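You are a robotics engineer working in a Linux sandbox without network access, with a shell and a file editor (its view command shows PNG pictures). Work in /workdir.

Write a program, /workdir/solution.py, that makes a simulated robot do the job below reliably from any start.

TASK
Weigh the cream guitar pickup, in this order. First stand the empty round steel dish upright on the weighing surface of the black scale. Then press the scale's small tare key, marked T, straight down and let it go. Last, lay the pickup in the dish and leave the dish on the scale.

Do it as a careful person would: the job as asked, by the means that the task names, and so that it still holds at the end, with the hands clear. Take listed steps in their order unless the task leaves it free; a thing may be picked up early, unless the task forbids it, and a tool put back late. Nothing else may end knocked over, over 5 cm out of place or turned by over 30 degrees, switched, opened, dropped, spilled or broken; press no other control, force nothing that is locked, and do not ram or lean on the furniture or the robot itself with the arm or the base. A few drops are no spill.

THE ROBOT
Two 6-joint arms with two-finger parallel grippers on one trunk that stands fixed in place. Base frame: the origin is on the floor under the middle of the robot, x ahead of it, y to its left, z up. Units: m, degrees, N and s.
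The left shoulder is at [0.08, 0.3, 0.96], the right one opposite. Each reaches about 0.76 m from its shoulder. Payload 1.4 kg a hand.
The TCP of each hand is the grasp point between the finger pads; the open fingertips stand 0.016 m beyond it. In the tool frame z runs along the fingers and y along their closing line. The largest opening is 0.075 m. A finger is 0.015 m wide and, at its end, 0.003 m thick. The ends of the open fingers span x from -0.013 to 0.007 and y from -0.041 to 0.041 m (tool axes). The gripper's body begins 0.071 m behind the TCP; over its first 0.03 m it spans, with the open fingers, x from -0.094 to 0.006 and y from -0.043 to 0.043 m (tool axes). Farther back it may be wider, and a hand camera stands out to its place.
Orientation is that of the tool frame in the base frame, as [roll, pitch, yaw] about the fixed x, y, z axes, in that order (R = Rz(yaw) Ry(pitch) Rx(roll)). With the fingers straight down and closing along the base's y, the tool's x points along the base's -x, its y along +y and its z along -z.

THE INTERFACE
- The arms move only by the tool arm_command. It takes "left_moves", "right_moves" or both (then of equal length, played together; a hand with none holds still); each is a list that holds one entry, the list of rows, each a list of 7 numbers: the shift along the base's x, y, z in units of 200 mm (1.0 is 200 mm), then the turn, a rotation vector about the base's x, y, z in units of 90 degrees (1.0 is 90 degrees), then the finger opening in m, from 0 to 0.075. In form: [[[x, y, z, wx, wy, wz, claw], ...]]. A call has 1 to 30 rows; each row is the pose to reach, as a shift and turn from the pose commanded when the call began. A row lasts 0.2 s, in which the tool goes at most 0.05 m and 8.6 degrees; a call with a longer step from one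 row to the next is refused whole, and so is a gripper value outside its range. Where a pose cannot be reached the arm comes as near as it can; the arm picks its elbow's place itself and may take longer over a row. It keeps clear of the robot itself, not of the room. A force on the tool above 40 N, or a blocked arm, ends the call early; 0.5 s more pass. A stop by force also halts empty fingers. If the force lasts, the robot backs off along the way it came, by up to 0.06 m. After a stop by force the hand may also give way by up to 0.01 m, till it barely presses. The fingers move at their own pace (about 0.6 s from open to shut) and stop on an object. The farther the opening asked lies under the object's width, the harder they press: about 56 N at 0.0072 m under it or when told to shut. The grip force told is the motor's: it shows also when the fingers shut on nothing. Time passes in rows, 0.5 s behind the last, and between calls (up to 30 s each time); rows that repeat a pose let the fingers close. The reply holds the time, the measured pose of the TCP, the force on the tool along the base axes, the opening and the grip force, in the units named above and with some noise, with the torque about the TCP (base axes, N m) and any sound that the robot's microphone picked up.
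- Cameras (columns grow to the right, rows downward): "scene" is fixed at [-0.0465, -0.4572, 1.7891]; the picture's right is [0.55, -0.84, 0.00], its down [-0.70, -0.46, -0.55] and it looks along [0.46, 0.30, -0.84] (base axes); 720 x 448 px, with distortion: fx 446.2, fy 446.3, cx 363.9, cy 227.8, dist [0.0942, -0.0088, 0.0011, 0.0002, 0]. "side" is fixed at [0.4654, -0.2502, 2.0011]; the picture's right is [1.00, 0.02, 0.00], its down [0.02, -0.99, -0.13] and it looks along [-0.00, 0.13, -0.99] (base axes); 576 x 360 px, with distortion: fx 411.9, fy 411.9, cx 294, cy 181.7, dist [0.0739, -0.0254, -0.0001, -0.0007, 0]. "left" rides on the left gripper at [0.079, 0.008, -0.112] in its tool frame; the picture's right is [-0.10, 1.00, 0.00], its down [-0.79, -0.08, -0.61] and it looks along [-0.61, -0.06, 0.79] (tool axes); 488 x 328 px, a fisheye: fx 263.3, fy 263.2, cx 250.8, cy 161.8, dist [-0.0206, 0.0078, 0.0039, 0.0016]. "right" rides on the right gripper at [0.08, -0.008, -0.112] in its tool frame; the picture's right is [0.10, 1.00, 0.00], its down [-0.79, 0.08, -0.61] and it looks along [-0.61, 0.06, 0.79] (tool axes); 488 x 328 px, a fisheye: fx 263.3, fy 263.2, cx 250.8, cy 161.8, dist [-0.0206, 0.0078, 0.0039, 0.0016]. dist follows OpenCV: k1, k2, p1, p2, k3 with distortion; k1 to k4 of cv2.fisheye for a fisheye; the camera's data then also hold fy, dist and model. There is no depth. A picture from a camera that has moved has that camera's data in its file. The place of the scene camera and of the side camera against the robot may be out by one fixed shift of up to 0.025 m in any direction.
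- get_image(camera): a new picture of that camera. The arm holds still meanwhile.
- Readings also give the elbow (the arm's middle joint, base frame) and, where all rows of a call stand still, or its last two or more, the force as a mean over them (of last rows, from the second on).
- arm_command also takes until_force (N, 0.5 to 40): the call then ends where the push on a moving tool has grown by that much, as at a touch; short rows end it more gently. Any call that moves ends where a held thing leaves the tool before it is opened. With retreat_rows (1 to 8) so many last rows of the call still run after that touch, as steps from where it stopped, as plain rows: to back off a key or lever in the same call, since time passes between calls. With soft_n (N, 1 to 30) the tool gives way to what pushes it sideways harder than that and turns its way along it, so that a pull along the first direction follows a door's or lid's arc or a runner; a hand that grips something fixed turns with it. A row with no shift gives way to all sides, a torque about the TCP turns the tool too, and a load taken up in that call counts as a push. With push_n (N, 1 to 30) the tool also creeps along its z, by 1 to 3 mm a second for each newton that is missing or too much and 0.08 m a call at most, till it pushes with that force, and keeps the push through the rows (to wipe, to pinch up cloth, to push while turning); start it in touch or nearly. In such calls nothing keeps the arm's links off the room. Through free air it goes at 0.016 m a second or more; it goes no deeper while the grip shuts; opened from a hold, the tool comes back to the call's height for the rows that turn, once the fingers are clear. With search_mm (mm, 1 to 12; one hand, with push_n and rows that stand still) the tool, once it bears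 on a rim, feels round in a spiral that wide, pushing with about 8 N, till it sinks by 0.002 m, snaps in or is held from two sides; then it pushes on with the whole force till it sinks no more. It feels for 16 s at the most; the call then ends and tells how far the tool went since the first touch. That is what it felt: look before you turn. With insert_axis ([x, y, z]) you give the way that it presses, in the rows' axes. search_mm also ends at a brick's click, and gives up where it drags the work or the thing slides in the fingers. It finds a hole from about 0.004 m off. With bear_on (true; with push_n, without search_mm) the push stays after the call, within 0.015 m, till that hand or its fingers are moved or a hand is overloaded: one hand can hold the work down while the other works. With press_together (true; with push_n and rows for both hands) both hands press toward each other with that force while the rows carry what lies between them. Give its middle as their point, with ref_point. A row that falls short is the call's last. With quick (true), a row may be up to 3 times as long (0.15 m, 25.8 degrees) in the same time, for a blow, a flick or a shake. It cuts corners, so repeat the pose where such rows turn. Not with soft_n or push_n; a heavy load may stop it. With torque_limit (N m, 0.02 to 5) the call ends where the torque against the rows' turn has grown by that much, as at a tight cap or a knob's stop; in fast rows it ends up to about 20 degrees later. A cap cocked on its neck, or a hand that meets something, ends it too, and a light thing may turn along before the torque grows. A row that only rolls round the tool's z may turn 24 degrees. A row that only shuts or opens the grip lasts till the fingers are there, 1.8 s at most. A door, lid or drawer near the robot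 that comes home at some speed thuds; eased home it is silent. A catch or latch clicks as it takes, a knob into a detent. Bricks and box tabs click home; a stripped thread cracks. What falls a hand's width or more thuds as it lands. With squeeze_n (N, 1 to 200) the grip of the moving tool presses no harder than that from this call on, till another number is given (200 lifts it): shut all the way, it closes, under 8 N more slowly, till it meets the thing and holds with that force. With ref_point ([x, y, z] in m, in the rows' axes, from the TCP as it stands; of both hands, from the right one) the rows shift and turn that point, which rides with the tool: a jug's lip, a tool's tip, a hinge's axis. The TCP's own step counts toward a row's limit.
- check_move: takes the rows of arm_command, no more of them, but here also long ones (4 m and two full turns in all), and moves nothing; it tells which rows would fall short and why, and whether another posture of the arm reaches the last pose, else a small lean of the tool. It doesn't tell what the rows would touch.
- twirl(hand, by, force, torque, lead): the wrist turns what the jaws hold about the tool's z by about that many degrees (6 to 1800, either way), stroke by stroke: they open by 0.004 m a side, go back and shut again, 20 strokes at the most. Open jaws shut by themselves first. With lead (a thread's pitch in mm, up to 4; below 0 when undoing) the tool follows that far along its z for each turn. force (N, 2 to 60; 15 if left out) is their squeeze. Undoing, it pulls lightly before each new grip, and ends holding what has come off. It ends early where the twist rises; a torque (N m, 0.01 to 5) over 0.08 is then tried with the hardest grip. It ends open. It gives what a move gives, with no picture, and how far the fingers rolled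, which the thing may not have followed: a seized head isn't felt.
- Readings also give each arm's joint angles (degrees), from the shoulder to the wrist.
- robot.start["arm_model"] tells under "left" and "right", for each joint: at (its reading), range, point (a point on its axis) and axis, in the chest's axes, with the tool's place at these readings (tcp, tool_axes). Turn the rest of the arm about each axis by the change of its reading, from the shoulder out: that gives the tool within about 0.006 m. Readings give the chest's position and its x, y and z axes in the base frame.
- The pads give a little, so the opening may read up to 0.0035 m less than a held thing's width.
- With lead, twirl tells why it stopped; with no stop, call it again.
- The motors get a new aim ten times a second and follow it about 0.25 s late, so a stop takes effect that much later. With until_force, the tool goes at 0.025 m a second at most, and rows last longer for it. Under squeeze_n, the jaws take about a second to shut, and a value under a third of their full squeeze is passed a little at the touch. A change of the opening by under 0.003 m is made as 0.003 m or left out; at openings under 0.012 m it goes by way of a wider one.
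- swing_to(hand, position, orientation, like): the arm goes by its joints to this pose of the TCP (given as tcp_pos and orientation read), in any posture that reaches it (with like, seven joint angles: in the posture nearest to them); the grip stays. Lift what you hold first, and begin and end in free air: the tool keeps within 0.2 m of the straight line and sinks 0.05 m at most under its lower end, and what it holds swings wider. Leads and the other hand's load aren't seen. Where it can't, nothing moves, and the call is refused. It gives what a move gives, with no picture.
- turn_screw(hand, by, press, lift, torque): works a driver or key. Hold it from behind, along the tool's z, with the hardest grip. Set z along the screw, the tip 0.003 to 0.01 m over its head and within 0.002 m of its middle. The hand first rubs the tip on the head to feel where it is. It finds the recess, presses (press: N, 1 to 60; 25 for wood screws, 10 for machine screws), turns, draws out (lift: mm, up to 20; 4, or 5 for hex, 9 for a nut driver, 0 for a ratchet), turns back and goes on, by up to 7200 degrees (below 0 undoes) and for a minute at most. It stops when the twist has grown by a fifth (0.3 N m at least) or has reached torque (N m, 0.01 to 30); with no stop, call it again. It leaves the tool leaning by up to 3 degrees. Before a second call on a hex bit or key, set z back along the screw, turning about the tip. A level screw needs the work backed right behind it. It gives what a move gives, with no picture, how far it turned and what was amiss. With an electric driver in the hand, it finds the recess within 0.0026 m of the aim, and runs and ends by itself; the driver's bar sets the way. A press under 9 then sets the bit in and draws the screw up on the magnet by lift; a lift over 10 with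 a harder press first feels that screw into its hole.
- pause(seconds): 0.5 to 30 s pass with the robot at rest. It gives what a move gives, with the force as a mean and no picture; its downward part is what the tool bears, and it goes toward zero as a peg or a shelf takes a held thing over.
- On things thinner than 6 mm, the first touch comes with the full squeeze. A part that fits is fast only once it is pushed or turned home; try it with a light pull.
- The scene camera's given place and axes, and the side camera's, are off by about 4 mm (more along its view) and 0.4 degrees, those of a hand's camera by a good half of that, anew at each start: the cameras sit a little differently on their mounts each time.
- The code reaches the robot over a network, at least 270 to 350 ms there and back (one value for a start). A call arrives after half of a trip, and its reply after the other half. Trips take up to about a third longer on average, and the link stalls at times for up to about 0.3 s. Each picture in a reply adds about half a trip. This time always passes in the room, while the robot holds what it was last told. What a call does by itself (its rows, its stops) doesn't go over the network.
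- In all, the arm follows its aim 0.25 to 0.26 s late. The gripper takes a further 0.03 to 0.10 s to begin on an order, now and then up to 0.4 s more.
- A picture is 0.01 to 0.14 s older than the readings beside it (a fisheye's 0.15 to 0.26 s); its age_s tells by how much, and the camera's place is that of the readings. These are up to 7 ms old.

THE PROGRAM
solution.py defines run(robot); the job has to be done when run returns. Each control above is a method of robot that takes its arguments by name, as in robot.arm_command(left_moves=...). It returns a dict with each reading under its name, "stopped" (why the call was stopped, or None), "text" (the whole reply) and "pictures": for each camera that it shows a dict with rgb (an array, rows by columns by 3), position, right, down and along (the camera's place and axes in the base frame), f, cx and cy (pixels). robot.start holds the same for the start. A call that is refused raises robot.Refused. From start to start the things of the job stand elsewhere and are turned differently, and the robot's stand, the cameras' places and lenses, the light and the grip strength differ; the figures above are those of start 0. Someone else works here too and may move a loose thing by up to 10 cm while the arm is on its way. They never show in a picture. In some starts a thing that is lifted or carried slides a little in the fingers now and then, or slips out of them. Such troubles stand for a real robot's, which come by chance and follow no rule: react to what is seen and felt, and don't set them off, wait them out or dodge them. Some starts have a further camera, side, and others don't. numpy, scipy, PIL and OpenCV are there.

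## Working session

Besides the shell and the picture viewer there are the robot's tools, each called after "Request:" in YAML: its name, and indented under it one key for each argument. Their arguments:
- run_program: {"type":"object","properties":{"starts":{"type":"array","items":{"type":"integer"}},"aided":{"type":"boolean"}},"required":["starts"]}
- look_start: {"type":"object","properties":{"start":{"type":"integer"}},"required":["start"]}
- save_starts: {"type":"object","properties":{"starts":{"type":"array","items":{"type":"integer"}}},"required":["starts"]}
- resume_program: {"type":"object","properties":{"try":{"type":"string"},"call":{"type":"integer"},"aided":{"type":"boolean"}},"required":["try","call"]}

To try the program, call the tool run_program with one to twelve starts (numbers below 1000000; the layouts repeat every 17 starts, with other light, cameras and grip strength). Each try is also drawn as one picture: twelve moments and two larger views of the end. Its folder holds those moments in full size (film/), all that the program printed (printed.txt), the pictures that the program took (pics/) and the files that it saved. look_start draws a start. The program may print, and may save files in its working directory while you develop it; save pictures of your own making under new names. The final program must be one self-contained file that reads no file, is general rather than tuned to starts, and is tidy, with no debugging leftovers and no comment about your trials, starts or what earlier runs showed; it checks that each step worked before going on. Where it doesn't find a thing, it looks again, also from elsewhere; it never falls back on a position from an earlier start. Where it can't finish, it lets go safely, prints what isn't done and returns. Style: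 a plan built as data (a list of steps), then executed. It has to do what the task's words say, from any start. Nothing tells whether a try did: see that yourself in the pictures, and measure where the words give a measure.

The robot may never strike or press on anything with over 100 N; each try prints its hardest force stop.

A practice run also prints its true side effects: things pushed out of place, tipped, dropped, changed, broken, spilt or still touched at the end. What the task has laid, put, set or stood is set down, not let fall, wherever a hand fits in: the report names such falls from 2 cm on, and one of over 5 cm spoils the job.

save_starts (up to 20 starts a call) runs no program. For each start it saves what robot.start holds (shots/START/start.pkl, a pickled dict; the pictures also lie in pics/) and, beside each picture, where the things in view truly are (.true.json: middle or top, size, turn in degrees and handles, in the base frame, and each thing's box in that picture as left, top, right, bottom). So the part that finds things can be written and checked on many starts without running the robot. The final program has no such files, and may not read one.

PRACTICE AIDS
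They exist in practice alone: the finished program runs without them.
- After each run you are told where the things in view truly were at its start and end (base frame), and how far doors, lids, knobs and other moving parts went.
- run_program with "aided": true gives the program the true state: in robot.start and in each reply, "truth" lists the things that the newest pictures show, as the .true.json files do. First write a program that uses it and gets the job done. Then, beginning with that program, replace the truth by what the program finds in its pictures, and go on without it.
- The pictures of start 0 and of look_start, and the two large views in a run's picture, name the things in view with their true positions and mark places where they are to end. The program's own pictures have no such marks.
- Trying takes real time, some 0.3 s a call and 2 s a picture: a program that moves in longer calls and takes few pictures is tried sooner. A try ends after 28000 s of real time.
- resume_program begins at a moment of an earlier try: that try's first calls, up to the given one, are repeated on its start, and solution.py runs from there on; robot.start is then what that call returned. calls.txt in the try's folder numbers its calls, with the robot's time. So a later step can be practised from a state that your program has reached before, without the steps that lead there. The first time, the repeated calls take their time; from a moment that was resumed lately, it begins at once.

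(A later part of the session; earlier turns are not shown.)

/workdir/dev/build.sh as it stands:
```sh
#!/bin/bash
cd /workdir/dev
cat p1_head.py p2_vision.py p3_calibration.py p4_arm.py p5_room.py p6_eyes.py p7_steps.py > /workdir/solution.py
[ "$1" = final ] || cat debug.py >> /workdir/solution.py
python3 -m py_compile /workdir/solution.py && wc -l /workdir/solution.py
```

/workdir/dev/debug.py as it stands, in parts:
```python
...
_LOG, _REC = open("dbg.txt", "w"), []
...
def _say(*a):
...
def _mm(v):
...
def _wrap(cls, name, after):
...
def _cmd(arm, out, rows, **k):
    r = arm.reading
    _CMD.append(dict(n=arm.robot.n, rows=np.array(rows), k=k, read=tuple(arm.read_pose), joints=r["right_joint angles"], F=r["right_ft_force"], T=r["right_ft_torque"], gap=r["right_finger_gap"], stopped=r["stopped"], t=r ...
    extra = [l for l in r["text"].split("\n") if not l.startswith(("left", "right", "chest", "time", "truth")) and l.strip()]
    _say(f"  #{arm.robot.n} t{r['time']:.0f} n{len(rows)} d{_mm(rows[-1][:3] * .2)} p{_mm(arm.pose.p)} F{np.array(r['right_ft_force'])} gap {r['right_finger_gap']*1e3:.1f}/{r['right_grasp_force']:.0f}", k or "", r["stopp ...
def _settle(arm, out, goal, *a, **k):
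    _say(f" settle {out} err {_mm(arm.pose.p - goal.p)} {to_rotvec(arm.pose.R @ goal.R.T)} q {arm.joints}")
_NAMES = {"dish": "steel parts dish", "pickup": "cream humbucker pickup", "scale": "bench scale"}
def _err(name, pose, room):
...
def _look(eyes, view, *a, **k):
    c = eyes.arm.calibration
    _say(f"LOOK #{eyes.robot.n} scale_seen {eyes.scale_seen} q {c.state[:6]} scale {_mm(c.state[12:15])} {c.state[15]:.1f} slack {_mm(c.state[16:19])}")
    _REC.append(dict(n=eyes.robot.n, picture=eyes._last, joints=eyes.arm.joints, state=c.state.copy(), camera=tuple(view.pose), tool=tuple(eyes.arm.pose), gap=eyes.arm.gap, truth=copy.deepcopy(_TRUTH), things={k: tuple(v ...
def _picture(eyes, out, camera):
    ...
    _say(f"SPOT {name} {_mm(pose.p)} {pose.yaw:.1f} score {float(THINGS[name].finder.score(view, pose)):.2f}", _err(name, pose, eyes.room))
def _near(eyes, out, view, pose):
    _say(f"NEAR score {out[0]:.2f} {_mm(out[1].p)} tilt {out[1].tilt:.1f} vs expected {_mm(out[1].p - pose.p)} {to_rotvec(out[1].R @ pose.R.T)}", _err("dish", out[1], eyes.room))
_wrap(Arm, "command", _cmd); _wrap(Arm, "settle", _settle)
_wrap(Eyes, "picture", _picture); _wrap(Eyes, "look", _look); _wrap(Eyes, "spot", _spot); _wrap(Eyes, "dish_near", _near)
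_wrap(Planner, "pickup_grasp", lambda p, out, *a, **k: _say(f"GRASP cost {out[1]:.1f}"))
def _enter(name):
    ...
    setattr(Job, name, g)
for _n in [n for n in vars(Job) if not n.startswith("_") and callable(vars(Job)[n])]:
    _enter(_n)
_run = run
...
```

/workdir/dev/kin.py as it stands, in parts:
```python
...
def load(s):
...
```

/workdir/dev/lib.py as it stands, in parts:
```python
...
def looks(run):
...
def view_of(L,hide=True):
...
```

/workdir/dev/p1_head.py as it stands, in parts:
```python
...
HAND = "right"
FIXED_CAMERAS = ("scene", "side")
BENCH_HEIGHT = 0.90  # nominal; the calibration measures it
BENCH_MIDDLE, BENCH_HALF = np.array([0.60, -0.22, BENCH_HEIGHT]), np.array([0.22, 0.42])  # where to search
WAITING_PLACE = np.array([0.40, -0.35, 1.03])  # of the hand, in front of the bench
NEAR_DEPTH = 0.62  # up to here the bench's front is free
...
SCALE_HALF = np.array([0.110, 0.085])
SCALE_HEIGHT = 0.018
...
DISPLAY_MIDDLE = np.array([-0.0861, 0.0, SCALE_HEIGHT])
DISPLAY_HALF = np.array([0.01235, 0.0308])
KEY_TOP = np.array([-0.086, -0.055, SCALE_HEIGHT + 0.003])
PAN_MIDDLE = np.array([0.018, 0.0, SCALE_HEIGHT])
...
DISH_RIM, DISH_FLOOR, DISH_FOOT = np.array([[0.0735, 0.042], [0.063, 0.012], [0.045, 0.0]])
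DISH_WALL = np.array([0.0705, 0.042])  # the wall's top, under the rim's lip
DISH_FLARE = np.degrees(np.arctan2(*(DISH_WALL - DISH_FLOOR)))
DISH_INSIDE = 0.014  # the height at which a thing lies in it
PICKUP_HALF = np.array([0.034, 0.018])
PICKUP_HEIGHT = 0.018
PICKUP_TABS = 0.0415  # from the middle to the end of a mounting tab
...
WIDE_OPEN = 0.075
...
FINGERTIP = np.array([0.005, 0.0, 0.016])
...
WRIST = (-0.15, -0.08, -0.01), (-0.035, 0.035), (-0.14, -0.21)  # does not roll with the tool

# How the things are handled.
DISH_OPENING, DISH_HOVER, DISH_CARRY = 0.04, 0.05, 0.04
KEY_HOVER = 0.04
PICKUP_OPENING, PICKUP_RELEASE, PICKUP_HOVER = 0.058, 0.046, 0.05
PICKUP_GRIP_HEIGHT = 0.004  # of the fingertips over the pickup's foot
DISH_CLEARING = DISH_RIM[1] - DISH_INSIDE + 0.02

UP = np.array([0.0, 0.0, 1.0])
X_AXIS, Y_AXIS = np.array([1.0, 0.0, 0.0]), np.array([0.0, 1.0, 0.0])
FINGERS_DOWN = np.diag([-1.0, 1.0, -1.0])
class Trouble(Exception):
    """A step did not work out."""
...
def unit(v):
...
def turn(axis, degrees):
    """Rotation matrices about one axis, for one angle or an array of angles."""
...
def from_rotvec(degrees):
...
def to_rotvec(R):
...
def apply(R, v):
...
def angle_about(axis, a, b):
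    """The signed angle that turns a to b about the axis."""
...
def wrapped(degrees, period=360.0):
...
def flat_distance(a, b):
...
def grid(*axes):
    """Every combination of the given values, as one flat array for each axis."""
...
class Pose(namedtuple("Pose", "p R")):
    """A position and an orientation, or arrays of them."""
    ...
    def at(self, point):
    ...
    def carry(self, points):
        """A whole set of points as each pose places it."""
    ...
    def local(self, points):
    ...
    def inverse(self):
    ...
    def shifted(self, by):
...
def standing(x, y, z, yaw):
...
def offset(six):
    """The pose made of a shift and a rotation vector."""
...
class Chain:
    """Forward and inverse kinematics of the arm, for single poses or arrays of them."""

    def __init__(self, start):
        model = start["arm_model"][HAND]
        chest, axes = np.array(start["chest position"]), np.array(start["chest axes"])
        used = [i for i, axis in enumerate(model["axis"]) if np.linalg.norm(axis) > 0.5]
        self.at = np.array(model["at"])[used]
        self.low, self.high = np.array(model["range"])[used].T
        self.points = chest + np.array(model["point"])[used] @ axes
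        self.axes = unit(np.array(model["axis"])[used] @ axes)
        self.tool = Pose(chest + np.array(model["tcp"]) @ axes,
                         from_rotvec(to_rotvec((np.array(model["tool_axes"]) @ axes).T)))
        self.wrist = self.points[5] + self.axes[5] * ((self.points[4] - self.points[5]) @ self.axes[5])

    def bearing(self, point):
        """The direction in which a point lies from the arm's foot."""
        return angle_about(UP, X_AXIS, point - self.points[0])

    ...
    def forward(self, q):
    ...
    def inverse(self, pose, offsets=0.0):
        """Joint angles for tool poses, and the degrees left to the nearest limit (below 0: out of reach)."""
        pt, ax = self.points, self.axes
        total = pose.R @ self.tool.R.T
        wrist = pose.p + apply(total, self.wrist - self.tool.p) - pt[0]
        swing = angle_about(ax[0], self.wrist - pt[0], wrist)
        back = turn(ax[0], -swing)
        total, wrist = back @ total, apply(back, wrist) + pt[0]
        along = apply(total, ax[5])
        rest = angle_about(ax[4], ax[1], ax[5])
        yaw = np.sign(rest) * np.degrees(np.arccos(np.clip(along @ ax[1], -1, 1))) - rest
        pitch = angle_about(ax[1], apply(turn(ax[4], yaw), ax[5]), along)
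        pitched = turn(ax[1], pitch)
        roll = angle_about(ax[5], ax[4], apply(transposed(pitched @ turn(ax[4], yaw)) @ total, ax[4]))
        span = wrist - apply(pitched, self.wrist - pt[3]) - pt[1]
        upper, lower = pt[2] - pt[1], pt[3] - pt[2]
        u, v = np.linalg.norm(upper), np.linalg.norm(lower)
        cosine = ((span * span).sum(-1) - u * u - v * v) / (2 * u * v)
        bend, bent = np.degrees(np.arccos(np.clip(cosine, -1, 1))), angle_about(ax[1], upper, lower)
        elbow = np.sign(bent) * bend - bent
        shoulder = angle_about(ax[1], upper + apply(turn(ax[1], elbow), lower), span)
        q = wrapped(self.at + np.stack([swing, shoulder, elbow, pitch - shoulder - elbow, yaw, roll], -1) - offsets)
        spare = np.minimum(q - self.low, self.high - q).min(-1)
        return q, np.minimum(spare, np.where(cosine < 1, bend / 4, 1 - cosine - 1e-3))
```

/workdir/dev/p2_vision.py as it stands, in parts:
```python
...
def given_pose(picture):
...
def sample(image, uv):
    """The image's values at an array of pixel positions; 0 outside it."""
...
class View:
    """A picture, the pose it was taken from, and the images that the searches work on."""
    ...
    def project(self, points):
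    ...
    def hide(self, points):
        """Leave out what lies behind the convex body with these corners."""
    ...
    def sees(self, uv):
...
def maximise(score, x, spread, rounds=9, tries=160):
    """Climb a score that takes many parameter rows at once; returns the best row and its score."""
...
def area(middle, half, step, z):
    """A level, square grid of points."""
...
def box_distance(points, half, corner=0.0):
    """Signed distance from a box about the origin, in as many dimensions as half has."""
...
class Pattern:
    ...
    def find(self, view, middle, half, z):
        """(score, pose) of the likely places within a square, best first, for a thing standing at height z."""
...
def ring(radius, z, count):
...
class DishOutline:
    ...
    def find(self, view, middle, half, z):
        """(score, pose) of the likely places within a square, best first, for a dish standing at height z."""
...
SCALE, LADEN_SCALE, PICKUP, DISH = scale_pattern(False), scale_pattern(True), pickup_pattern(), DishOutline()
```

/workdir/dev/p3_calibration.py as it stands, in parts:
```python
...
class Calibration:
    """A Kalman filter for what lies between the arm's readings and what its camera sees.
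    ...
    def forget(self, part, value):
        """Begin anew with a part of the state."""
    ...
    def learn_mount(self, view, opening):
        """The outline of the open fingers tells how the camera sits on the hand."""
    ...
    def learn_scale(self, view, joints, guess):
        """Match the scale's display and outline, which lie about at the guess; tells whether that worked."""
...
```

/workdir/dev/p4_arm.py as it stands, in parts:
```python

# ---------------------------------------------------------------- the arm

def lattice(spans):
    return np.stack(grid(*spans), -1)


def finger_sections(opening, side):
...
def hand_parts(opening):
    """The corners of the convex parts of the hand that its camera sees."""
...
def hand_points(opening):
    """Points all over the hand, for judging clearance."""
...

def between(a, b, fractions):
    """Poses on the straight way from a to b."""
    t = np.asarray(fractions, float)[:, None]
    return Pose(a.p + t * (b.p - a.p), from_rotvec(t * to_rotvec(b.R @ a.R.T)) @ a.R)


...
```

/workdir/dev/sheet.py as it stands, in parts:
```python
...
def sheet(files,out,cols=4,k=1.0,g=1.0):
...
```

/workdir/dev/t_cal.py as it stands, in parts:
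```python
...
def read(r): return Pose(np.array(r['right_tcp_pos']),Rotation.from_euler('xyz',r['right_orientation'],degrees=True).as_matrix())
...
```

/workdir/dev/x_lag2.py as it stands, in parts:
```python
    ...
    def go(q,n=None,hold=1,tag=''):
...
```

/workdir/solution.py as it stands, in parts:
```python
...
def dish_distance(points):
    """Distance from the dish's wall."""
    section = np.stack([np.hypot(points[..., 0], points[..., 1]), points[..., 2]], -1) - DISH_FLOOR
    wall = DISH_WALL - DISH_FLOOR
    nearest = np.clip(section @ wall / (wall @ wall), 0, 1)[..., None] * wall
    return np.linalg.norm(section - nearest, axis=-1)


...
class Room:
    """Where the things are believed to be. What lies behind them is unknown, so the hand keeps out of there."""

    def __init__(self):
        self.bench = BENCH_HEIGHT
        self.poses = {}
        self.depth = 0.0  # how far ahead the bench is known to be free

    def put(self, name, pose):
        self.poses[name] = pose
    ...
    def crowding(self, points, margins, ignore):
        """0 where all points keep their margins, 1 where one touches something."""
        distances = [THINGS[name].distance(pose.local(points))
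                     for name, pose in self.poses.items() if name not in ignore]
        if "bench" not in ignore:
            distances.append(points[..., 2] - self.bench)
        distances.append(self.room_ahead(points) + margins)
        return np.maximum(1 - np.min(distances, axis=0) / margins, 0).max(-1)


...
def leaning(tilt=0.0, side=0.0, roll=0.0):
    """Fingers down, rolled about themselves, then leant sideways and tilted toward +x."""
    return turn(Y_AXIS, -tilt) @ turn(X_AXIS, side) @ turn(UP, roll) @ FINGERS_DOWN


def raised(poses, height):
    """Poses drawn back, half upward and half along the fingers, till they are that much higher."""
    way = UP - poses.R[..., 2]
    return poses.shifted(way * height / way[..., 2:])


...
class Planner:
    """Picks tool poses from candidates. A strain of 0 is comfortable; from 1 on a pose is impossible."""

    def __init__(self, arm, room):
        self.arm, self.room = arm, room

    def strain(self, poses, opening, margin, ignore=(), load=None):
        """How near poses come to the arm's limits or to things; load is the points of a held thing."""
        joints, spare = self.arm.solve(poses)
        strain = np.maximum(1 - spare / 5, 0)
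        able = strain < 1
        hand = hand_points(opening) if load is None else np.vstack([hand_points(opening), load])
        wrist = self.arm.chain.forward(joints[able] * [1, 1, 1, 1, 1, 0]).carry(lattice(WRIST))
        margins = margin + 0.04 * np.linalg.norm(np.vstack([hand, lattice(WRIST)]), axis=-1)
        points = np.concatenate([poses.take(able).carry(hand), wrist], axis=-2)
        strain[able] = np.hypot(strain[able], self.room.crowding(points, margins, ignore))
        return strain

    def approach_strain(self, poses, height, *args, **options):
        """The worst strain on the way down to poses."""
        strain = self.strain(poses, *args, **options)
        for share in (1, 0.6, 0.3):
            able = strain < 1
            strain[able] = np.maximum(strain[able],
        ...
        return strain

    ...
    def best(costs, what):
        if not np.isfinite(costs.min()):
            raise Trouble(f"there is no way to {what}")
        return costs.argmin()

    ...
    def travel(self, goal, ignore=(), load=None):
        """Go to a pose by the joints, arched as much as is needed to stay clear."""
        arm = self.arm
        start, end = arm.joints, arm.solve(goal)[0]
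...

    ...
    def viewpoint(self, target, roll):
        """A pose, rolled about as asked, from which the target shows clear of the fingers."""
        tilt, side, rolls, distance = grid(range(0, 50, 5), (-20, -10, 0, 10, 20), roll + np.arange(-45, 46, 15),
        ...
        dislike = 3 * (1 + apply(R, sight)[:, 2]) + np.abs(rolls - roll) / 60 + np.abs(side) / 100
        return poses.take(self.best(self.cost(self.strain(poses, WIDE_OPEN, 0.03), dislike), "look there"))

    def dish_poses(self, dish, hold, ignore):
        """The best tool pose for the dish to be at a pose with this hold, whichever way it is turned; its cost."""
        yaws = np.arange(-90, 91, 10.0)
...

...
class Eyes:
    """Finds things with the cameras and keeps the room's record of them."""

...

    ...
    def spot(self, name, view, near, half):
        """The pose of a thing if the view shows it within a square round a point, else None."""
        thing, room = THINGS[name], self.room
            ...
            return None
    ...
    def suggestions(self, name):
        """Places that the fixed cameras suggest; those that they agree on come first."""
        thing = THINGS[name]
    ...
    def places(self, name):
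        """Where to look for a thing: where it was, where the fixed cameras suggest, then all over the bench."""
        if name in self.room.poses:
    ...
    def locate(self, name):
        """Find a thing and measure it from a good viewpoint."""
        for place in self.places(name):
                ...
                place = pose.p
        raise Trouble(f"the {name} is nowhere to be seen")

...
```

View /workdir/start0/pics/000_scene.png

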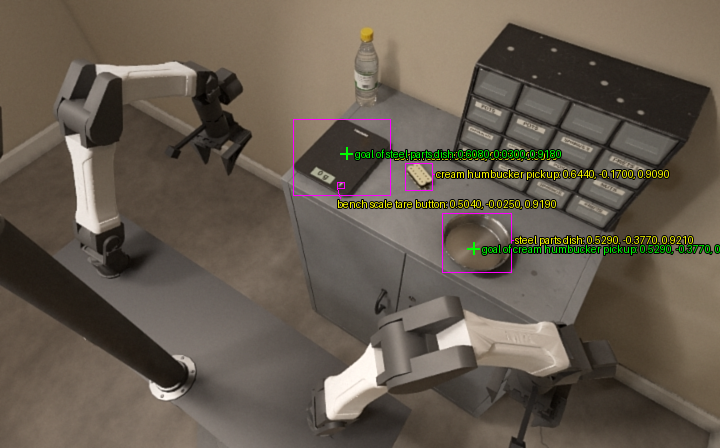

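```bash
cd /workdir/dev; cat t_plan.py; time python3 t_plan.py; cat /workdir/shots/16/pics/*scene.true.json | head -c 5000; ls /workdir/runs
```

```text
import time,sys,os,pickle,types
exec(''.join(open(f).read() for f in ('p1_head.py','p2_vision.py','p3_calibration.py','p4_arm.py','p5_room.py')))
import kin
np.set_printoptions(linewidth=220,suppress=True,precision=3)
def desc(pl,pose):
    q,sp=pl.arm.solve(pose); z=pl.facing(pose.p).T@pose.R[:,2]
    return f'f{np.degrees(np.arctan2(z[0],-z[2])):3.0f} s{np.degrees(np.arcsin(z[1])):3.0f} r{q[5]:4.0f} sp{sp:3.0f}'
for s in range(17):
    d,T=kin.load(s); arm=Arm(types.SimpleNamespace(start=d)); room=Room(); pl=Planner(arm,room)
    pan=np.array(T['bench scale pan']['top']); room.put('scale',standing(pan[0]-.018,pan[1],.9,0))
    room.put('dish',standing(*T['steel parts dish']['centre'][:2],.9,0)); P=T['cream humbucker pickup']; room.put('pickup',standing(*P['centre'][:2],.9,P['yaw']))
    goal=standing(pan[0],pan[1],.918,0); t0=time.time()
    g=pl.dish_grasp(room.poses['dish'],goal); 
    dish=room.poses['dish']; hold=dish.inverse()@g; az=np.degrees(np.arctan2(-hold.p[1],-hold.p[0])); hold=standing(0,0,0,-az)@hold
    p2,c2=pl.dish_poses(goal,hold,['dish'])
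    line=f'{s:2d} dish {desc(pl,g)} -> {desc(pl,p2)} c{c2:.1f}'
    room.put('dish',goal)
    k=pl.key_pose(room.poses['scale'].at(KEY_TOP)); line+=f' | key {desc(pl,k)}'
    g,c=pl.pickup_grasp(room.poses['pickup'],goal); line+=f' | pick c{c:.1f} '
    if c<np.inf:
        pk=room.poses['pickup']; hold=pk.inverse()@g
        if hold.R[0,2]<0: hold=standing(0,0,0,180)@hold
        p2,c2=pl.pickup_rest(goal,hold); line+=f'{desc(pl,g)} {hold.p*1e3} -> {desc(pl,p2)} c{c2:.1f}'
    v=pl.viewpoint(room.poses['pickup'].p,0); line+=f' | view {desc(pl,v)}'
    print(line,f'{time.time()-t0:.1f}s',flush=True)
 0 dish f 18 s-35 r 101 sp 17 -> f 34 s-20 r  58 sp  9 c0.3 | key f 23 s -0 r   0 sp  8 | pick c9.2 f 36 s 21 r -46 sp 10 [-19.89    5.849  24.211] -> f 44 s -2 r -11 sp  6 c0.9 | view f 30 s -0 r   0 sp  5 0.8s
 1 dish f 21 s-32 r  84 sp 12 -> f 34 s-16 r  47 sp  8 c0.4 | key f 23 s  0 r   0 sp  9 | pick cinf  | view f 35 s  0 r  -0 sp  6 0.7s
 2 dish f 14 s-20 r  92 sp 18 -> f 18 s-17 r  79 sp 11 c0.1 | key f 14 s  0 r  -0 sp 11 | pick c5.5 f 31 s-29 r  60 sp 15 [-20.454  -3.381  24.211] -> f 40 s  8 r   4 sp 14 c0.0 | view f 25 s -0 r   0 sp  9 1.2s
 3 dish f 14 s 35 r-100 sp 15 -> f 34 s 16 r -47 sp  7 c0.5 | key f 23 s  0 r   0 sp  9 | pick c5.5 f 15 s 38 r -86 sp 12 [-5.852  3.208 21.924] -> f 46 s -2 r  -2 sp  6 c1.6 | view f 20 s -0 r   0 sp 11 1.0s
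 4 dish f 14 s-20 r  92 sp 13 -> f 18 s-17 r  79 sp 10 c0.1 | key f 14 s -0 r   0 sp 10 | pick c1.0 f 39 s -8 r  12 sp 24 [-6.454  0.    19.471] -> f 40 s -0 r   0 sp 11 c0.0 | view f 15 s -0 r   0 sp 11 1.6s
 5 dish f 14 s-35 r 100 sp 17 -> f 34 s-16 r  47 sp  8 c0.4 | key f 23 s  0 r  -0 sp  9 | pick c3.2 f 33 s-24 r  37 sp  9 [-20.302  -2.493  19.471] -> f 43 s  5 r  -6 sp  7 c0.8 | view f 30 s  0 r  -0 sp  6 0.9s
 6 dish f 21 s-32 r  84 sp 14 -> f 34 s-16 r  47 sp  8 c0.4 | key f 23 s -0 r   0 sp  9 | pick cinf  | view f 40 s  0 r  -0 sp  7 0.7s
 7 dish f 14 s-28 r  97 sp 20 -> f 24 s-21 r  69 sp 10 c0.2 | key f 17 s  0 r   0 sp 10 | pick c1.0 f 39 s  9 r -13 sp 18 [-6.454  0.    19.471] -> f 40 s -0 r   0 sp  8 c0.0 | view f 25 s -0 r   0 sp 10 1.2s
 8 dish f 19 s-25 r  82 sp  9 -> f 19 s-25 r  82 sp  9 c0.1 | key f 14 s -0 r  -0 sp  9 | pick c1.0 f 37 s 16 r -24 sp 10 [-6.454  0.    19.471] -> f 40 s -0 r  -0 sp 10 c0.0 | view f 30 s -0 r   0 sp  5 1.3s
 9 dish f 14 s-28 r  97 sp 20 -> f 24 s-21 r  69 sp 10 c0.2 | key f 14 s  0 r   0 sp  8 | pick c1.0 f 39 s  8 r -11 sp 23 [-6.454  0.    19.471] -> f 40 s -0 r   0 sp  9 c0.0 | view f 15 s -0 r   0 sp  9 1.4s
10 dish f 14 s-20 r  92 sp 15 -> f 18 s-17 r  79 sp 10 c0.1 | key f 14 s  0 r  -0 sp 11 | pick c1.0 f 36 s 18 r -28 sp 21 [-6.454  0.    19.471] -> f 40 s -0 r  -0 sp 11 c0.0 | view f 15 s  0 r  -0 sp  6 1.7s
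11 dish f 14 s-35 r 100 sp 17 -> f 34 s-16 r  47 sp  8 c0.4 | key f 23 s -0 r   0 sp  9 | pick c2.4 f 40 s -6 r   8 sp 18 [-13.454   0.     19.471] -> f 43 s -0 r   0 sp  6 c0.9 | view f 25 s -0 r   0 sp  9 1.0s
12 dish f 18 s-35 r  99 sp 14 -> f 34 s-20 r  58 sp  9 c0.3 | key f 23 s  0 r  -0 sp  8 | pick c2.6 f 37 s-16 r  23 sp 17 [-6.454  0.    19.471] -> f 46 s -0 r  -0 sp  5 c1.6 | view f 25 s  0 r  -0 sp  9 1.0s
13 dish f 21 s-32 r  84 sp 13 -> f 34 s-16 r  47 sp  8 c0.4 | key f 23 s  0 r  -0 sp  9 | pick c7.8 f 39 s-13 r  32 sp  5 [-12.237  -6.536  24.211] -> f 44 s -4 r  18 sp  7 c1.0 | view f 35 s -0 r   0 sp  6 0.7s
14 dish f 19 s-25 r  82 sp 10 -> f 24 s-21 r  69 sp 10 c0.2 | key f 17 s -0 r   0 sp 10 | pick cinf  | view f 30 s  0 r  -0 sp  8 0.7s
15 dish f 21 s-32 r  84 sp 14 -> f 34 s-16 r  47 sp  8 c0.4 | key f 23 s  0 r   0 sp  9 | pick cinf  | view f 40 s -0 r   0 sp  7 0.6s
16 dish f 22 s 35 r-100 sp 18 -> f 37 s 18 r -59 sp  7 c0.6 | key f 29 s  0 r  -0 sp  9 | pick cinf  | view f 35 s  0 r  -0 sp  5 0.4s
{"time_s": 0.0, "things": [{"name": "steel parts dish", "centre": [0.57, -0.362, 0.921], "size": [0.15, 0.146, 0.042], "yaw": -96.0, "tilt": 0, "foot_top_z": [0.9, 0.942], "box": [318, 315, 425, 404]}, {"name": "bench scale pan", "top": [0.664, -0.02, 0.918], "size": [0.146, 0.14], "yaw": -90.0}, {"name": "bench scale tare button", "centre": [0.56, -0.075, 0.919], "handles": [[0.56, -0.075, 0.921]], "moves": "slides", "axis": [0.0, 0.0, -1.0], "now": -0.0, "shut_open": [0.0, 0.002], "box": [399, 242, 408, 249]}, {"name": "cream humbucker pickup", "centre": [0.693, -0.285, 0.909], "size": [0.083, 0.036, 0.018], "yaw": 90.0, "tilt": 0, "foot_top_z": [0.9, 0.918], "box": [447, 325, 477, 372]}, {"name": "parts dish", "top": [0.57, -0.362, 0.914], "size": [0.094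, 0.094], "yaw": -96.0}, {"name": "bench scale", "centre": [0.646, -0.02, 0.909], "size": [0.17, 0.22, 0.018], "yaw": -90.0, "tilt": 0, "foot_top_z": [0.9, 0.918], "box": [389, 205, 514, 274]}]}002_start0
003_start1
003_start16
003_start4
003_start7
006_start7
007_start12
007_start27
007_start4
008_start6
009_start6
real	0m17.906s
user	0m17.477s
sys	0m0.457s
```

```bash
cd /workdir/dev; cat kin.py; python3 - <<'E'
import kin, numpy as np
for s in range(17):
    d,T=kin.load(s)
    P=T['cream humbucker pickup']; D=T['steel parts dish']; pan=T['bench scale pan']['top']
    m=d['arm_model']['right']; foot=np.array(d['chest position'])+np.array(m['point'][0])
    v=np.array(P['centre'][:2])-foot[:2]; b=np.degrees(np.arctan2(v[1],v[0]))
    print(s,'foot',foot.round(3),'pick',P['centre'][:2],'yaw',P['yaw'],'r %.3f bearing %.0f rel %.0f'%(np.hypot(*v),b,(P['yaw']-b+90)%180-90),'dish',D['centre'][:2],'pan',pan[:2], 'side' in d['pictures'])
print(d['arm_model']['right'])
E
python3 - <<'E'
import cv2,glob,sys
sys.path.insert(0,'/workdir/dev')
from sheet import sheet
ims=[]
for s in (0,1,6,13,14,15,16,2,3):
    f=glob.glob(f'/workdir/shots/{s}/pics/*scene.png')[0]
    im=cv2.imread(f); cv2.putText(im,str(s),(10,30),0,1,(0,255,255),2); ims.append(cv2.resize(im,(600,380)))
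sheet(ims,'/workdir/view/s.png',3)
E
```

```text
import numpy as np, pickle, json
from scipy.spatial.transform import Rotation as Rot
from scipy.optimize import least_squares
def rot(axis, deg):
    return Rot.from_rotvec(np.asarray(axis,float)*np.radians(deg)).as_matrix()
class Arm:
    def __init__(s, start, side):
        m=start['arm_model'][side]; c=np.array(start['chest position'])
        s.idx=[i for i in range(7) if np.linalg.norm(m['axis'][i])>0.5]
        s.at=np.array(m['at'])[s.idx]; s.rng=np.array(m['range'])[s.idx]
        s.pt=np.array(m['point'])[s.idx]+c; s.ax=np.array(m['axis'])[s.idx]; s.ax/=np.linalg.norm(s.ax,axis=1)[:,None]
        s.tcp=np.array(m['tcp'])+c; s.R=Rot.from_matrix(np.array(m['tool_axes']).T).as_matrix()
    def fk(s,q,full=False):
        R=np.eye(3); t=np.zeros(3); P=[];A=[]
        for i in range(6):
            P.append(R@s.pt[i]+t); A.append(R@s.ax[i])
            Ri=rot(s.ax[i],q[i]-s.at[i]); t=t+R@(s.pt[i]-Ri@s.pt[i]); R=R@Ri
        if full: return R@s.tcp+t,R@s.R,np.array(P),np.array(A)
        return R@s.tcp+t,R@s.R
    def ik(s,p,R,q0=None,it=60):
        q=np.array(s.at if q0 is None else q0,float)
        for k in range(it):
            pp,RR,P,A=s.fk(q,True)
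            e=np.r_[p-pp,0.2*Rot.from_matrix(R@RR.T).as_rotvec()]
            if np.linalg.norm(e)<1e-4: break
            J=np.vstack([np.cross(A,pp-P).T,0.2*A.T])
            dq=np.degrees(np.linalg.solve(J.T@J+2e-4*np.eye(6),J.T@e))
            dq*=min(1,20/np.abs(dq).max())
            q=np.clip(q+dq,s.rng[:,0],s.rng[:,1]); q[2]=max(q[2],16)
        return q,np.linalg.norm(e)
def load(s):
    d=pickle.load(open(f'/workdir/shots/{s}/start.pkl','rb'))
    T={}
    for c in d['pictures']:
        for o in json.load(open(f'/workdir/shots/{s}/pics/000_{c}.true.json'))['things']: T.setdefault(o['name'],o)
    return d,T
DOWN=np.diag([-1.,1,-1])
0 foot [ 0.06  -0.3    0.919] pick [0.644, -0.17] yaw 64.0 r 0.598 bearing 13 rel 51 dish [0.529, -0.377] pan [0.608, 0.03] True
1 foot [ 0.06  -0.3    0.919] pick [0.687, -0.21] yaw 98.0 r 0.633 bearing 8 rel 90 dish [0.636, -0.367] pan [0.608, 0.016] True
2 foot [ 0.06  -0.3    0.919] pick [0.596, -0.29] yaw -56.0 r 0.536 bearing 1 rel -57 dish [0.537, -0.456] pan [0.608, -0.138] True
3 foot [ 0.06  -0.3    0.919] pick [0.532, -0.194] yaw 104.0 r 0.484 bearing 13 rel -89 dish [0.589, -0.345] pan [0.608, 0.019] True
4 foot [ 0.06  -0.3    0.919] pick [0.501, -0.218] yaw 178.0 r 0.448 bearing 11 rel -13 dish [0.614, -0.358] pan [0.572, -0.02] True
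5 foot [ 0.06  -0.3    0.919] pick [0.625, -0.155] yaw 149.0 r 0.583 bearing 14 rel -45 dish [0.557, -0.399] pan [0.608, 0.012] True
6 foot [ 0.06  -0.3    0.919] pick [0.692, -0.163] yaw -100.0 r 0.647 bearing 12 rel 68 dish [0.628, -0.339] pan [0.608, 0.014] True
7 foot [ 0.06  -0.3    0.919] pick [0.571, -0.197] yaw -154.0 r 0.521 bearing 11 rel 15 dish [0.524, -0.393] pan [0.608, -0.061] True
8 foot [ 0.06  -0.3    0.919] pick [0.64, -0.206] yaw -145.0 r 0.588 bearing 9 rel 26 dish [0.654, -0.394] pan [0.603, -0.07] True
9 foot [ 0.06  -0.3    0.919] pick [0.514, -0.241] yaw -161.0 r 0.458 bearing 7 rel 12 dish [0.523, -0.419] pan [0.608, -0.073] True
10 foot [ 0.06  -0.3    0.919] pick [0.535, -0.326] yaw 26.0 r 0.476 bearing -3 rel 29 dish [0.568, -0.487] pan [0.608, -0.116] True
11 foot [ 0.06  -0.3    0.919] pick [0.573, -0.165] yaw -174.0 r 0.531 bearing 15 rel -9 dish [0.553, -0.414] pan [0.608, 0.014] True
12 foot [ 0.06  -0.3    0.919] pick [0.586, -0.236] yaw -18.0 r 0.530 bearing 7 rel -25 dish [0.612, -0.409] pan [0.608, 0.031] True
13 foot [ 0.06  -0.3    0.919] pick [0.676, -0.15] yaw -32.0 r 0.634 bearing 14 rel -46 dish [0.632, -0.316] pan [0.608, 0.013] True
14 foot [ 0.06  -0.3    0.919] pick [0.628, -0.232] yaw -87.0 r 0.572 bearing 7 rel 86 dish [0.628, -0.487] pan [0.608, -0.062] True
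15 foot [ 0.06  -0.3    0.919] pick [0.694, -0.154] yaw -167.0 r 0.651 bearing 13 rel 0 dish [0.629, -0.303] pan [0.608, 0.011] True
16 foot [ 0.06  -0.3    0.919] pick [0.693, -0.285] yaw 90.0 r 0.633 bearing 1 rel 89 dish [0.57, -0.362] pan [0.664, -0.02] True
{'at': [-51.11, 25.81, 0.0, 93.86, 59.43, 90.61, -51.02], 'range': [[-148.0, 173.0], [-88.0, 118.0], [0.0, 0.0], [2.0, 175.0], [-88.0, 88.0], [2.0, 178.0], [-118.0, 118.0]], 'point': [[0.06, -0.3, -0.0409], [0.0726, -0.3156, 0.0], [0.0726, -0.3156, 0.0], [0.1447, -0.405, 0.2377], [0.297, -0.5939, 0.1685], [0.3225, -0.6255, 0.0951], [0.2978, -0.5954, 0.0592]], 'axis': [[0.0, 0.0, 1.0], [0.7784, 0.6278, 0.0], [0.0, 0.0, 0.0], [0.7784, 0.6278, 0.0], [0.7784, 0.6278, 0.0], [-0.6277, 0.7783, -0.0155], [0.0014, -0.0188, -0.9998]], 'slides': [False, False, False, False, False, False, False], 'tcp': [0.254, -0.5978, -0.0718], 'tool_axes': [[-1.0, 0.0017, -0.0015], [0.0018, 0.9998, -0.0188], [0.0014, -0.0188, -0.9998]]}
```

View /workdir/view/s.png

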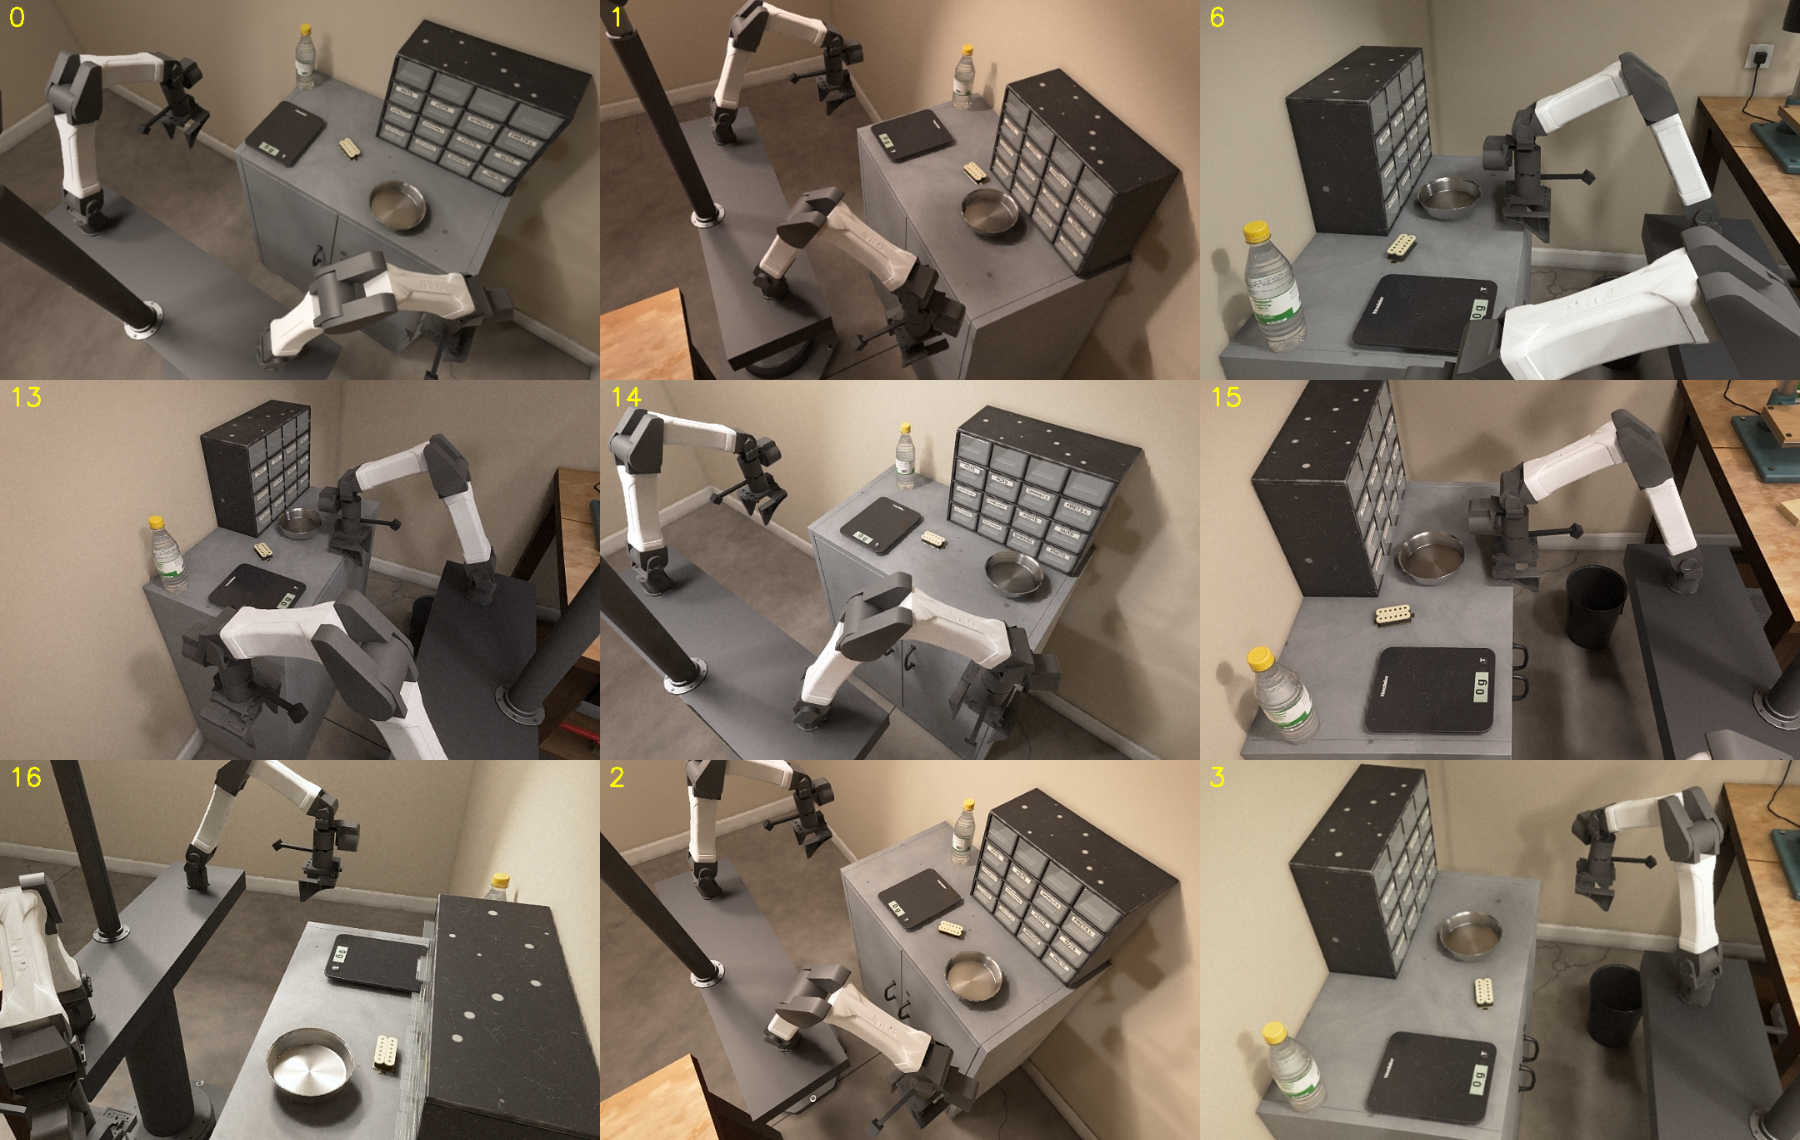

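```bash
cd /workdir/dev; cat > t_disp.py <<'E'
from lib import *
ims=[]
for run in sys.argv[1:]:
    for L in looks(run):
        if 'scale' not in L['things']: continue
        v=view_of(L); sc=Pose(*L['things']['scale'])
        y,x=np.meshgrid(np.linspace(1.2,-1.2,150)*DISPLAY_HALF[1],np.linspace(1.2,-1.2,60)*DISPLAY_HALF[0])
        pts=DISPLAY_MIDDLE+np.stack([x,y,0*x],-1); uv=v.project(sc.at(pts))
        im=sample(L['picture']['rgb'],uv)[...,::-1].copy()
        if v.sees(uv).mean()<.5: continue
        cv2.putText(im,str(L['n']),(0,10),0,.35,(0,255,255),1); ims.append(im)
sheet(ims,'/workdir/view/s.png',8)
E
python3 t_disp.py 007_start4 007_start27 006_start7; grep -n -i "heard" /workdir/runs/007_start4/dbg.txt | head
```

```text
89:  #66 t139 n3 d[-0. -0. -4.] p[469.3 -73.5 938.8] F[7.4 4.  2.8] gap 0.0/40   heard: click
```

View /workdir/view/s.png

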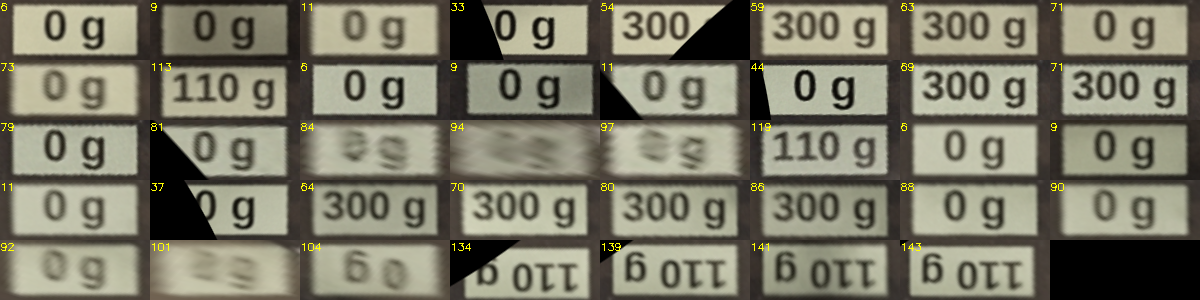

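```bash
cd /workdir/dev; mkdir -p old1; cp p?_*.py debug.py old1/
python3 - <<'E'
import re
s=open('p1_head.py').read()
s=s.replace('''# How the things are handled.
DISH_OPENING, DISH_HOVER, DISH_CARRY = 0.04, 0.05, 0.04
KEY_HOVER = 0.04
PICKUP_OPENING, PICKUP_RELEASE, PICKUP_HOVER = 0.058, 0.046, 0.05
PICKUP_GRIP_HEIGHT = 0.004  # of the fingertips over the pickup's foot
DISH_CLEARING = DISH_RIM[1] - DISH_INSIDE + 0.02
''','''# How the things are handled.
Grip = namedtuple("Grip", "opening least_gap most_gap release")  # release: how much wider the fingers go to let go
GRIPS = {"dish": Grip(0.04, 0.001, 0.008, 0.025), "pickup": Grip(0.058, 0.031, 0.040, 0.011)}
HOVER = 0.05  # the hand looks again from this far above its goal
CARRY = 0.04  # the height of a carried thing over the bench
DISH_SETBACK = 0.01  # the laden arm bends and reaches about this much farther than it reads
PICKUP_GRIP_HEIGHT = 0.004  # of the fingertips over the pickup's foot
SLIDE_PRESS = 0.02  # how far under the pickup's top the fingertips aim when they slide it
''')
s=s.replace('''        self.wrist = self.points[5] + self.axes[5] * ((self.points[4] - self.points[5]) @ self.axes[5])
''','''        self.wrist = self.points[5] + self.axes[5] * ((self.points[4] - self.points[5]) @ self.axes[5])
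        self.upper, self.lower = np.diff(self.points[1:4], axis=0)
        self.straight = self.at[2] - angle_about(self.axes[1], self.upper, self.lower)  # the elbow's reading
        self.low[2] = self.straight + self.LEAST_BEND / 2
''')
s=s.replace('''    """Forward and inverse kinematics of the arm, for single poses or arrays of them."""

''','''    """Forward and inverse kinematics of the arm, for single poses or arrays of them."""

    LEAST_BEND = 14  # a straighter elbow is hard to control

''')
a=s.index("        upper, lower = pt[2] - pt[1]")
s=s[:a]+'''        u, v = np.linalg.norm(self.upper), np.linalg.norm(self.lower)
        bend = np.degrees(np.arccos(np.clip(((span * span).sum(-1) - u * u - v * v) / (2 * u * v), -1, 1)))
        elbow = self.straight + bend - self.at[2]
        shoulder = angle_about(ax[1], self.upper + apply(turn(ax[1], elbow), self.lower), span)
        q = wrapped(self.at + np.stack([swing, shoulder, elbow, pitch - shoulder - elbow, yaw, roll], -1) - offsets)
        spare = np.minimum(q - self.low, self.high - q).min(-1)
        return q, np.minimum(spare, (q[..., 2] - self.straight - self.LEAST_BEND) / 3)
'''
open('p1_head.py','w').write(s)

s=open('p4_arm.py').read()
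a=s.index("def between(")
s=s[:a]+'''def between(a, b):
    """Poses on the straight way from a to b."""
    return Pose(a.p + SHARES * (b.p - a.p), from_rotvec(SHARES * to_rotvec(b.R @ a.R.T)) @ a.R)


def apart(a, b):
    """The distance and the angle between poses."""
    cosine = (np.sum(a.R * b.R, axis=(-1, -2)) - 1) / 2
    return np.linalg.norm(a.p - b.p, axis=-1), np.degrees(np.arccos(np.clip(cosine, -1, 1)))


class Arm:
    """The working arm, in true poses: the calibration turns them into readings and back.

    Its joints are soft and come to rest off their aim. The trim is what the aim adds to make up for that.
    """

    ROWS = 28
    MOST_TRIM = np.array([2, 4, 5, 6, 2, 2])

    def __init__(self, robot):
        self.robot, self.reading = robot, robot.start
        self.chain = Chain(robot.start)
        mount = self.read_pose.inverse() @ given_pose(robot.start["pictures"][HAND])
        self.calibration = Calibration(self.chain, mount)
        self.aim, self.trim, self.opening = self.joints, np.zeros(6), WIDE_OPEN

    @property
    def read_pose(self):
        angles = self.reading[HAND + "_orientation"]
        return Pose(np.array(self.reading[HAND + "_tcp_pos"]),
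                    Rotation.from_euler("xyz", angles, degrees=True).as_matrix())

    @property
    def joints(self):
        return self.chain.inverse(self.read_pose)[0]

    @property
    def pose(self):
        return self.calibration.tool(self.joints, self.calibration.state)

    @property
    def goal(self):
        """The pose to which the tool was last sent."""
        return self.calibration.tool(self.aim - self.trim, self.calibration.state)

    @property
    def camera(self):
        return self.calibration.camera(self.joints, self.calibration.state)

    @property
    def gap(self):
        return self.reading[HAND + "_finger_gap"]

    def solve(self, poses):
        """The joint readings at which the tool has these poses, and the degrees left to a limit."""
        state = self.calibration.state
        return self.chain.inverse(poses @ offset(state[Calibration.SLACK]).inverse(), state[Calibration.JOINTS])

    def command(self, aims):
        """One call: a row for each set of joint angles, then two at rest."""
        now, poses = self.chain.forward(self.aim), self.chain.forward(np.vstack([aims, aims[[-1, -1]]]))
        rows = np.column_stack([(poses.p - now.p) / 0.2, to_rotvec(poses.R @ now.R.T) / 90,
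                                np.full(len(poses.p), self.opening)])
        try:
            self.reading = self.robot.arm_command(**{HAND + "_moves": [rows.tolist()]})
        except self.robot.Refused as refusal:
            raise Trouble(f"the move was refused: {refusal}") from None
        self.aim = aims[-1]
        if self.reading["stopped"] or "out of reach" in self.reading["text"]:
            self.aim, self.trim = self.joints, np.zeros(6)
            raise Trouble(f"the move ended early: {self.reading['stopped'] or 'out of reach'}")

    def follow(self, poses, step=0.025, trim=None):
        """Go along poses by at most a step a row, while the trim changes to the one given."""
        trim = np.clip(self.trim if trim is None else trim, -self.MOST_TRIM, self.MOST_TRIM)
        way = self.solve(poses)[0] + np.linspace(self.trim, trim, len(poses.p) + 1)[1:]
        way = np.vstack([self.aim, np.clip(way, self.chain.low + 1.5, self.chain.high - 1.5)])
        distances, angles = apart(self.chain.forward(way[:-1]), self.chain.forward(way[1:]))
        progress = np.append(0, np.cumsum(np.maximum(distances, angles / 200) / step + 1e-6))
        marks = np.linspace(0, progress[-1], int(progress[-1]) + 2)[1:]
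        aims = np.column_stack([np.interp(marks, progress, angle) for angle in way.T])
        self.trim = trim
        for first in range(0, len(aims), self.ROWS):
            self.command(aims[first:first + self.ROWS])

    def move(self, goal, step=0.012, trim=None):
        """Go straight to a pose."""
        self.follow(between(self.goal, goal), step, trim)

    def settle(self, goal, tolerance=0.002, tries=4):
        """Go straight to a pose and trim away sag and friction; returns the distance that remains."""
        self.move(goal)
        for _ in range(tries):
            distance, angle = apart(self.pose, goal)
            if max(distance, angle / 1000) < tolerance:
                break
            self.move(goal, trim=self.trim + (self.solve(goal)[0] - self.joints) * min(1, 0.01 / distance))
        return apart(self.pose, goal)[0]

    def lower(self, depth):
        """Aim lower; tells whether the tool followed."""
        height = self.pose.p[2]
        self.move(self.goal.shifted(-UP * depth), depth / 2)
        return height - self.pose.p[2] > depth / 3

    def relax(self):
        """Aim at where the tool is, so that it neither presses nor springs away."""
        self.move(self.pose, trim=np.zeros(6))

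    def grip(self, opening):
        self.opening = opening
        self.command(np.tile(self.aim, (3, 1)))
'''
s=s.replace('''# ---------------------------------------------------------------- the arm

''','''# ---------------------------------------------------------------- the arm

SHARES = np.linspace(0, 1, 25)[1:, None]  # of a way, at which it is worked out


''')
open('p4_arm.py','w').write(s)
E
cat > p5_room.py <<'E'


# ---------------------------------------------------------------- the bench and what stands on it

DISH_POINTS = np.vstack([ring(*circle, 16) for circle in (DISH_RIM, DISH_FLOOR, DISH_FOOT)])
PICKUP_POINTS = np.vstack([lattice([np.linspace(-1, 1, 5) * PICKUP_HALF[0], np.array([-1, 1]) * PICKUP_HALF[1],
                                    (0, PICKUP_HEIGHT)]), lattice([(-PICKUP_TABS, PICKUP_TABS), (0,), (0,)])])
SCALE_POINTS = lattice([np.array([-1, 1]) * half for half in SCALE_HALF] + [(0,)])


def scale_distance(points):
    return box_distance(points, np.append(SCALE_HALF, SCALE_HEIGHT))


def dish_distance(points):
    """Distance from the dish's wall."""
    section = np.stack([np.hypot(points[..., 0], points[..., 1]), points[..., 2]], -1) - DISH_FLOOR
    wall = DISH_WALL - DISH_FLOOR
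    nearest = np.clip(section @ wall / (wall @ wall), 0, 1)[..., None] * wall
    return np.linalg.norm(section - nearest, axis=-1)


def pickup_distance(points):
    return box_distance(points, np.append(PICKUP_HALF, PICKUP_HEIGHT))


# play: how far the pose may be off, as a shift and a rotation vector, when the thing is measured again
Thing = namedtuple("Thing", "finder least_score points distance play")
THINGS = {
    "scale": Thing(SCALE, 0.6, SCALE_POINTS, scale_distance, None),
    "dish": Thing(DISH, 0.36, DISH_POINTS, dish_distance, np.array([0.004, 0.004, 0.004, 3, 3, 0])),
    "pickup": Thing(PICKUP, 0.7, PICKUP_POINTS, pickup_distance, np.array([0.004, 0.004, 0.002, 0, 0, 3])),
}


class Room:
    """Where the things are believed to be. What lies behind them is unknown, so the hand keeps out of there."""

    def __init__(self):
        self.bench = BENCH_HEIGHT
        self.poses = {}
        self.seen = set()  # the things that a picture has shown since they were last disturbed
        self.depth = NEAR_DEPTH  # how far ahead the bench is known to be free

    def put(self, name, pose):
        """Record a thing that a picture shows."""
        self.poses[name] = pose
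        self.seen.add(name)
        if name != "scale" and pose.p[2] < self.bench + SCALE_HEIGHT / 2:
            self.depth = max(self.depth, pose.carry(THINGS[name].points)[:, 0].max())

    def in_dish(self, point):
        return "dish" in self.poses and flat_distance(point, self.poses["dish"].p) < DISH_FLOOR[0]

    def support(self, name, point):
        """The height at which a thing would stand at this place."""
        if name == "pickup" and self.in_dish(point):
            return self.poses["dish"].p[2] + DISH_INSIDE
        on_scale = "scale" in self.poses and box_distance(self.poses["scale"].local(point), SCALE_HALF) < 0
        return self.bench + SCALE_HEIGHT * on_scale

    def room_ahead(self, points):
        room = self.depth - points[..., 0]
        if "scale" in self.poses:
            room = np.maximum(room, -box_distance(self.poses["scale"].local(points), SCALE_HALF + 0.02))
        return room

    def crowding(self, points, margins, ignore):
        """0 where all points keep their margins, 1 where one touches something."""
        distances = [THINGS[name].distance(pose.local(points))
                     for name, pose in self.poses.items() if name not in ignore]
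        distances += [points[..., 2] - self.bench, self.room_ahead(points) + margins]
        return np.maximum(1 - np.min(distances, axis=0) / margins, 0).max(-1)


# ---------------------------------------------------------------- choosing poses

def leaning(tilt=0.0, side=0.0, roll=0.0):
    """Fingers down, rolled about themselves, then leant sideways and tilted toward +x."""
    return turn(Y_AXIS, -tilt) @ turn(X_AXIS, side) @ turn(UP, roll) @ FINGERS_DOWN


def tip_at(point, R):
    """Tool poses with the fingertips at a point."""
    return Pose(point - apply(R, FINGERTIP), R)


def raised(poses, height):
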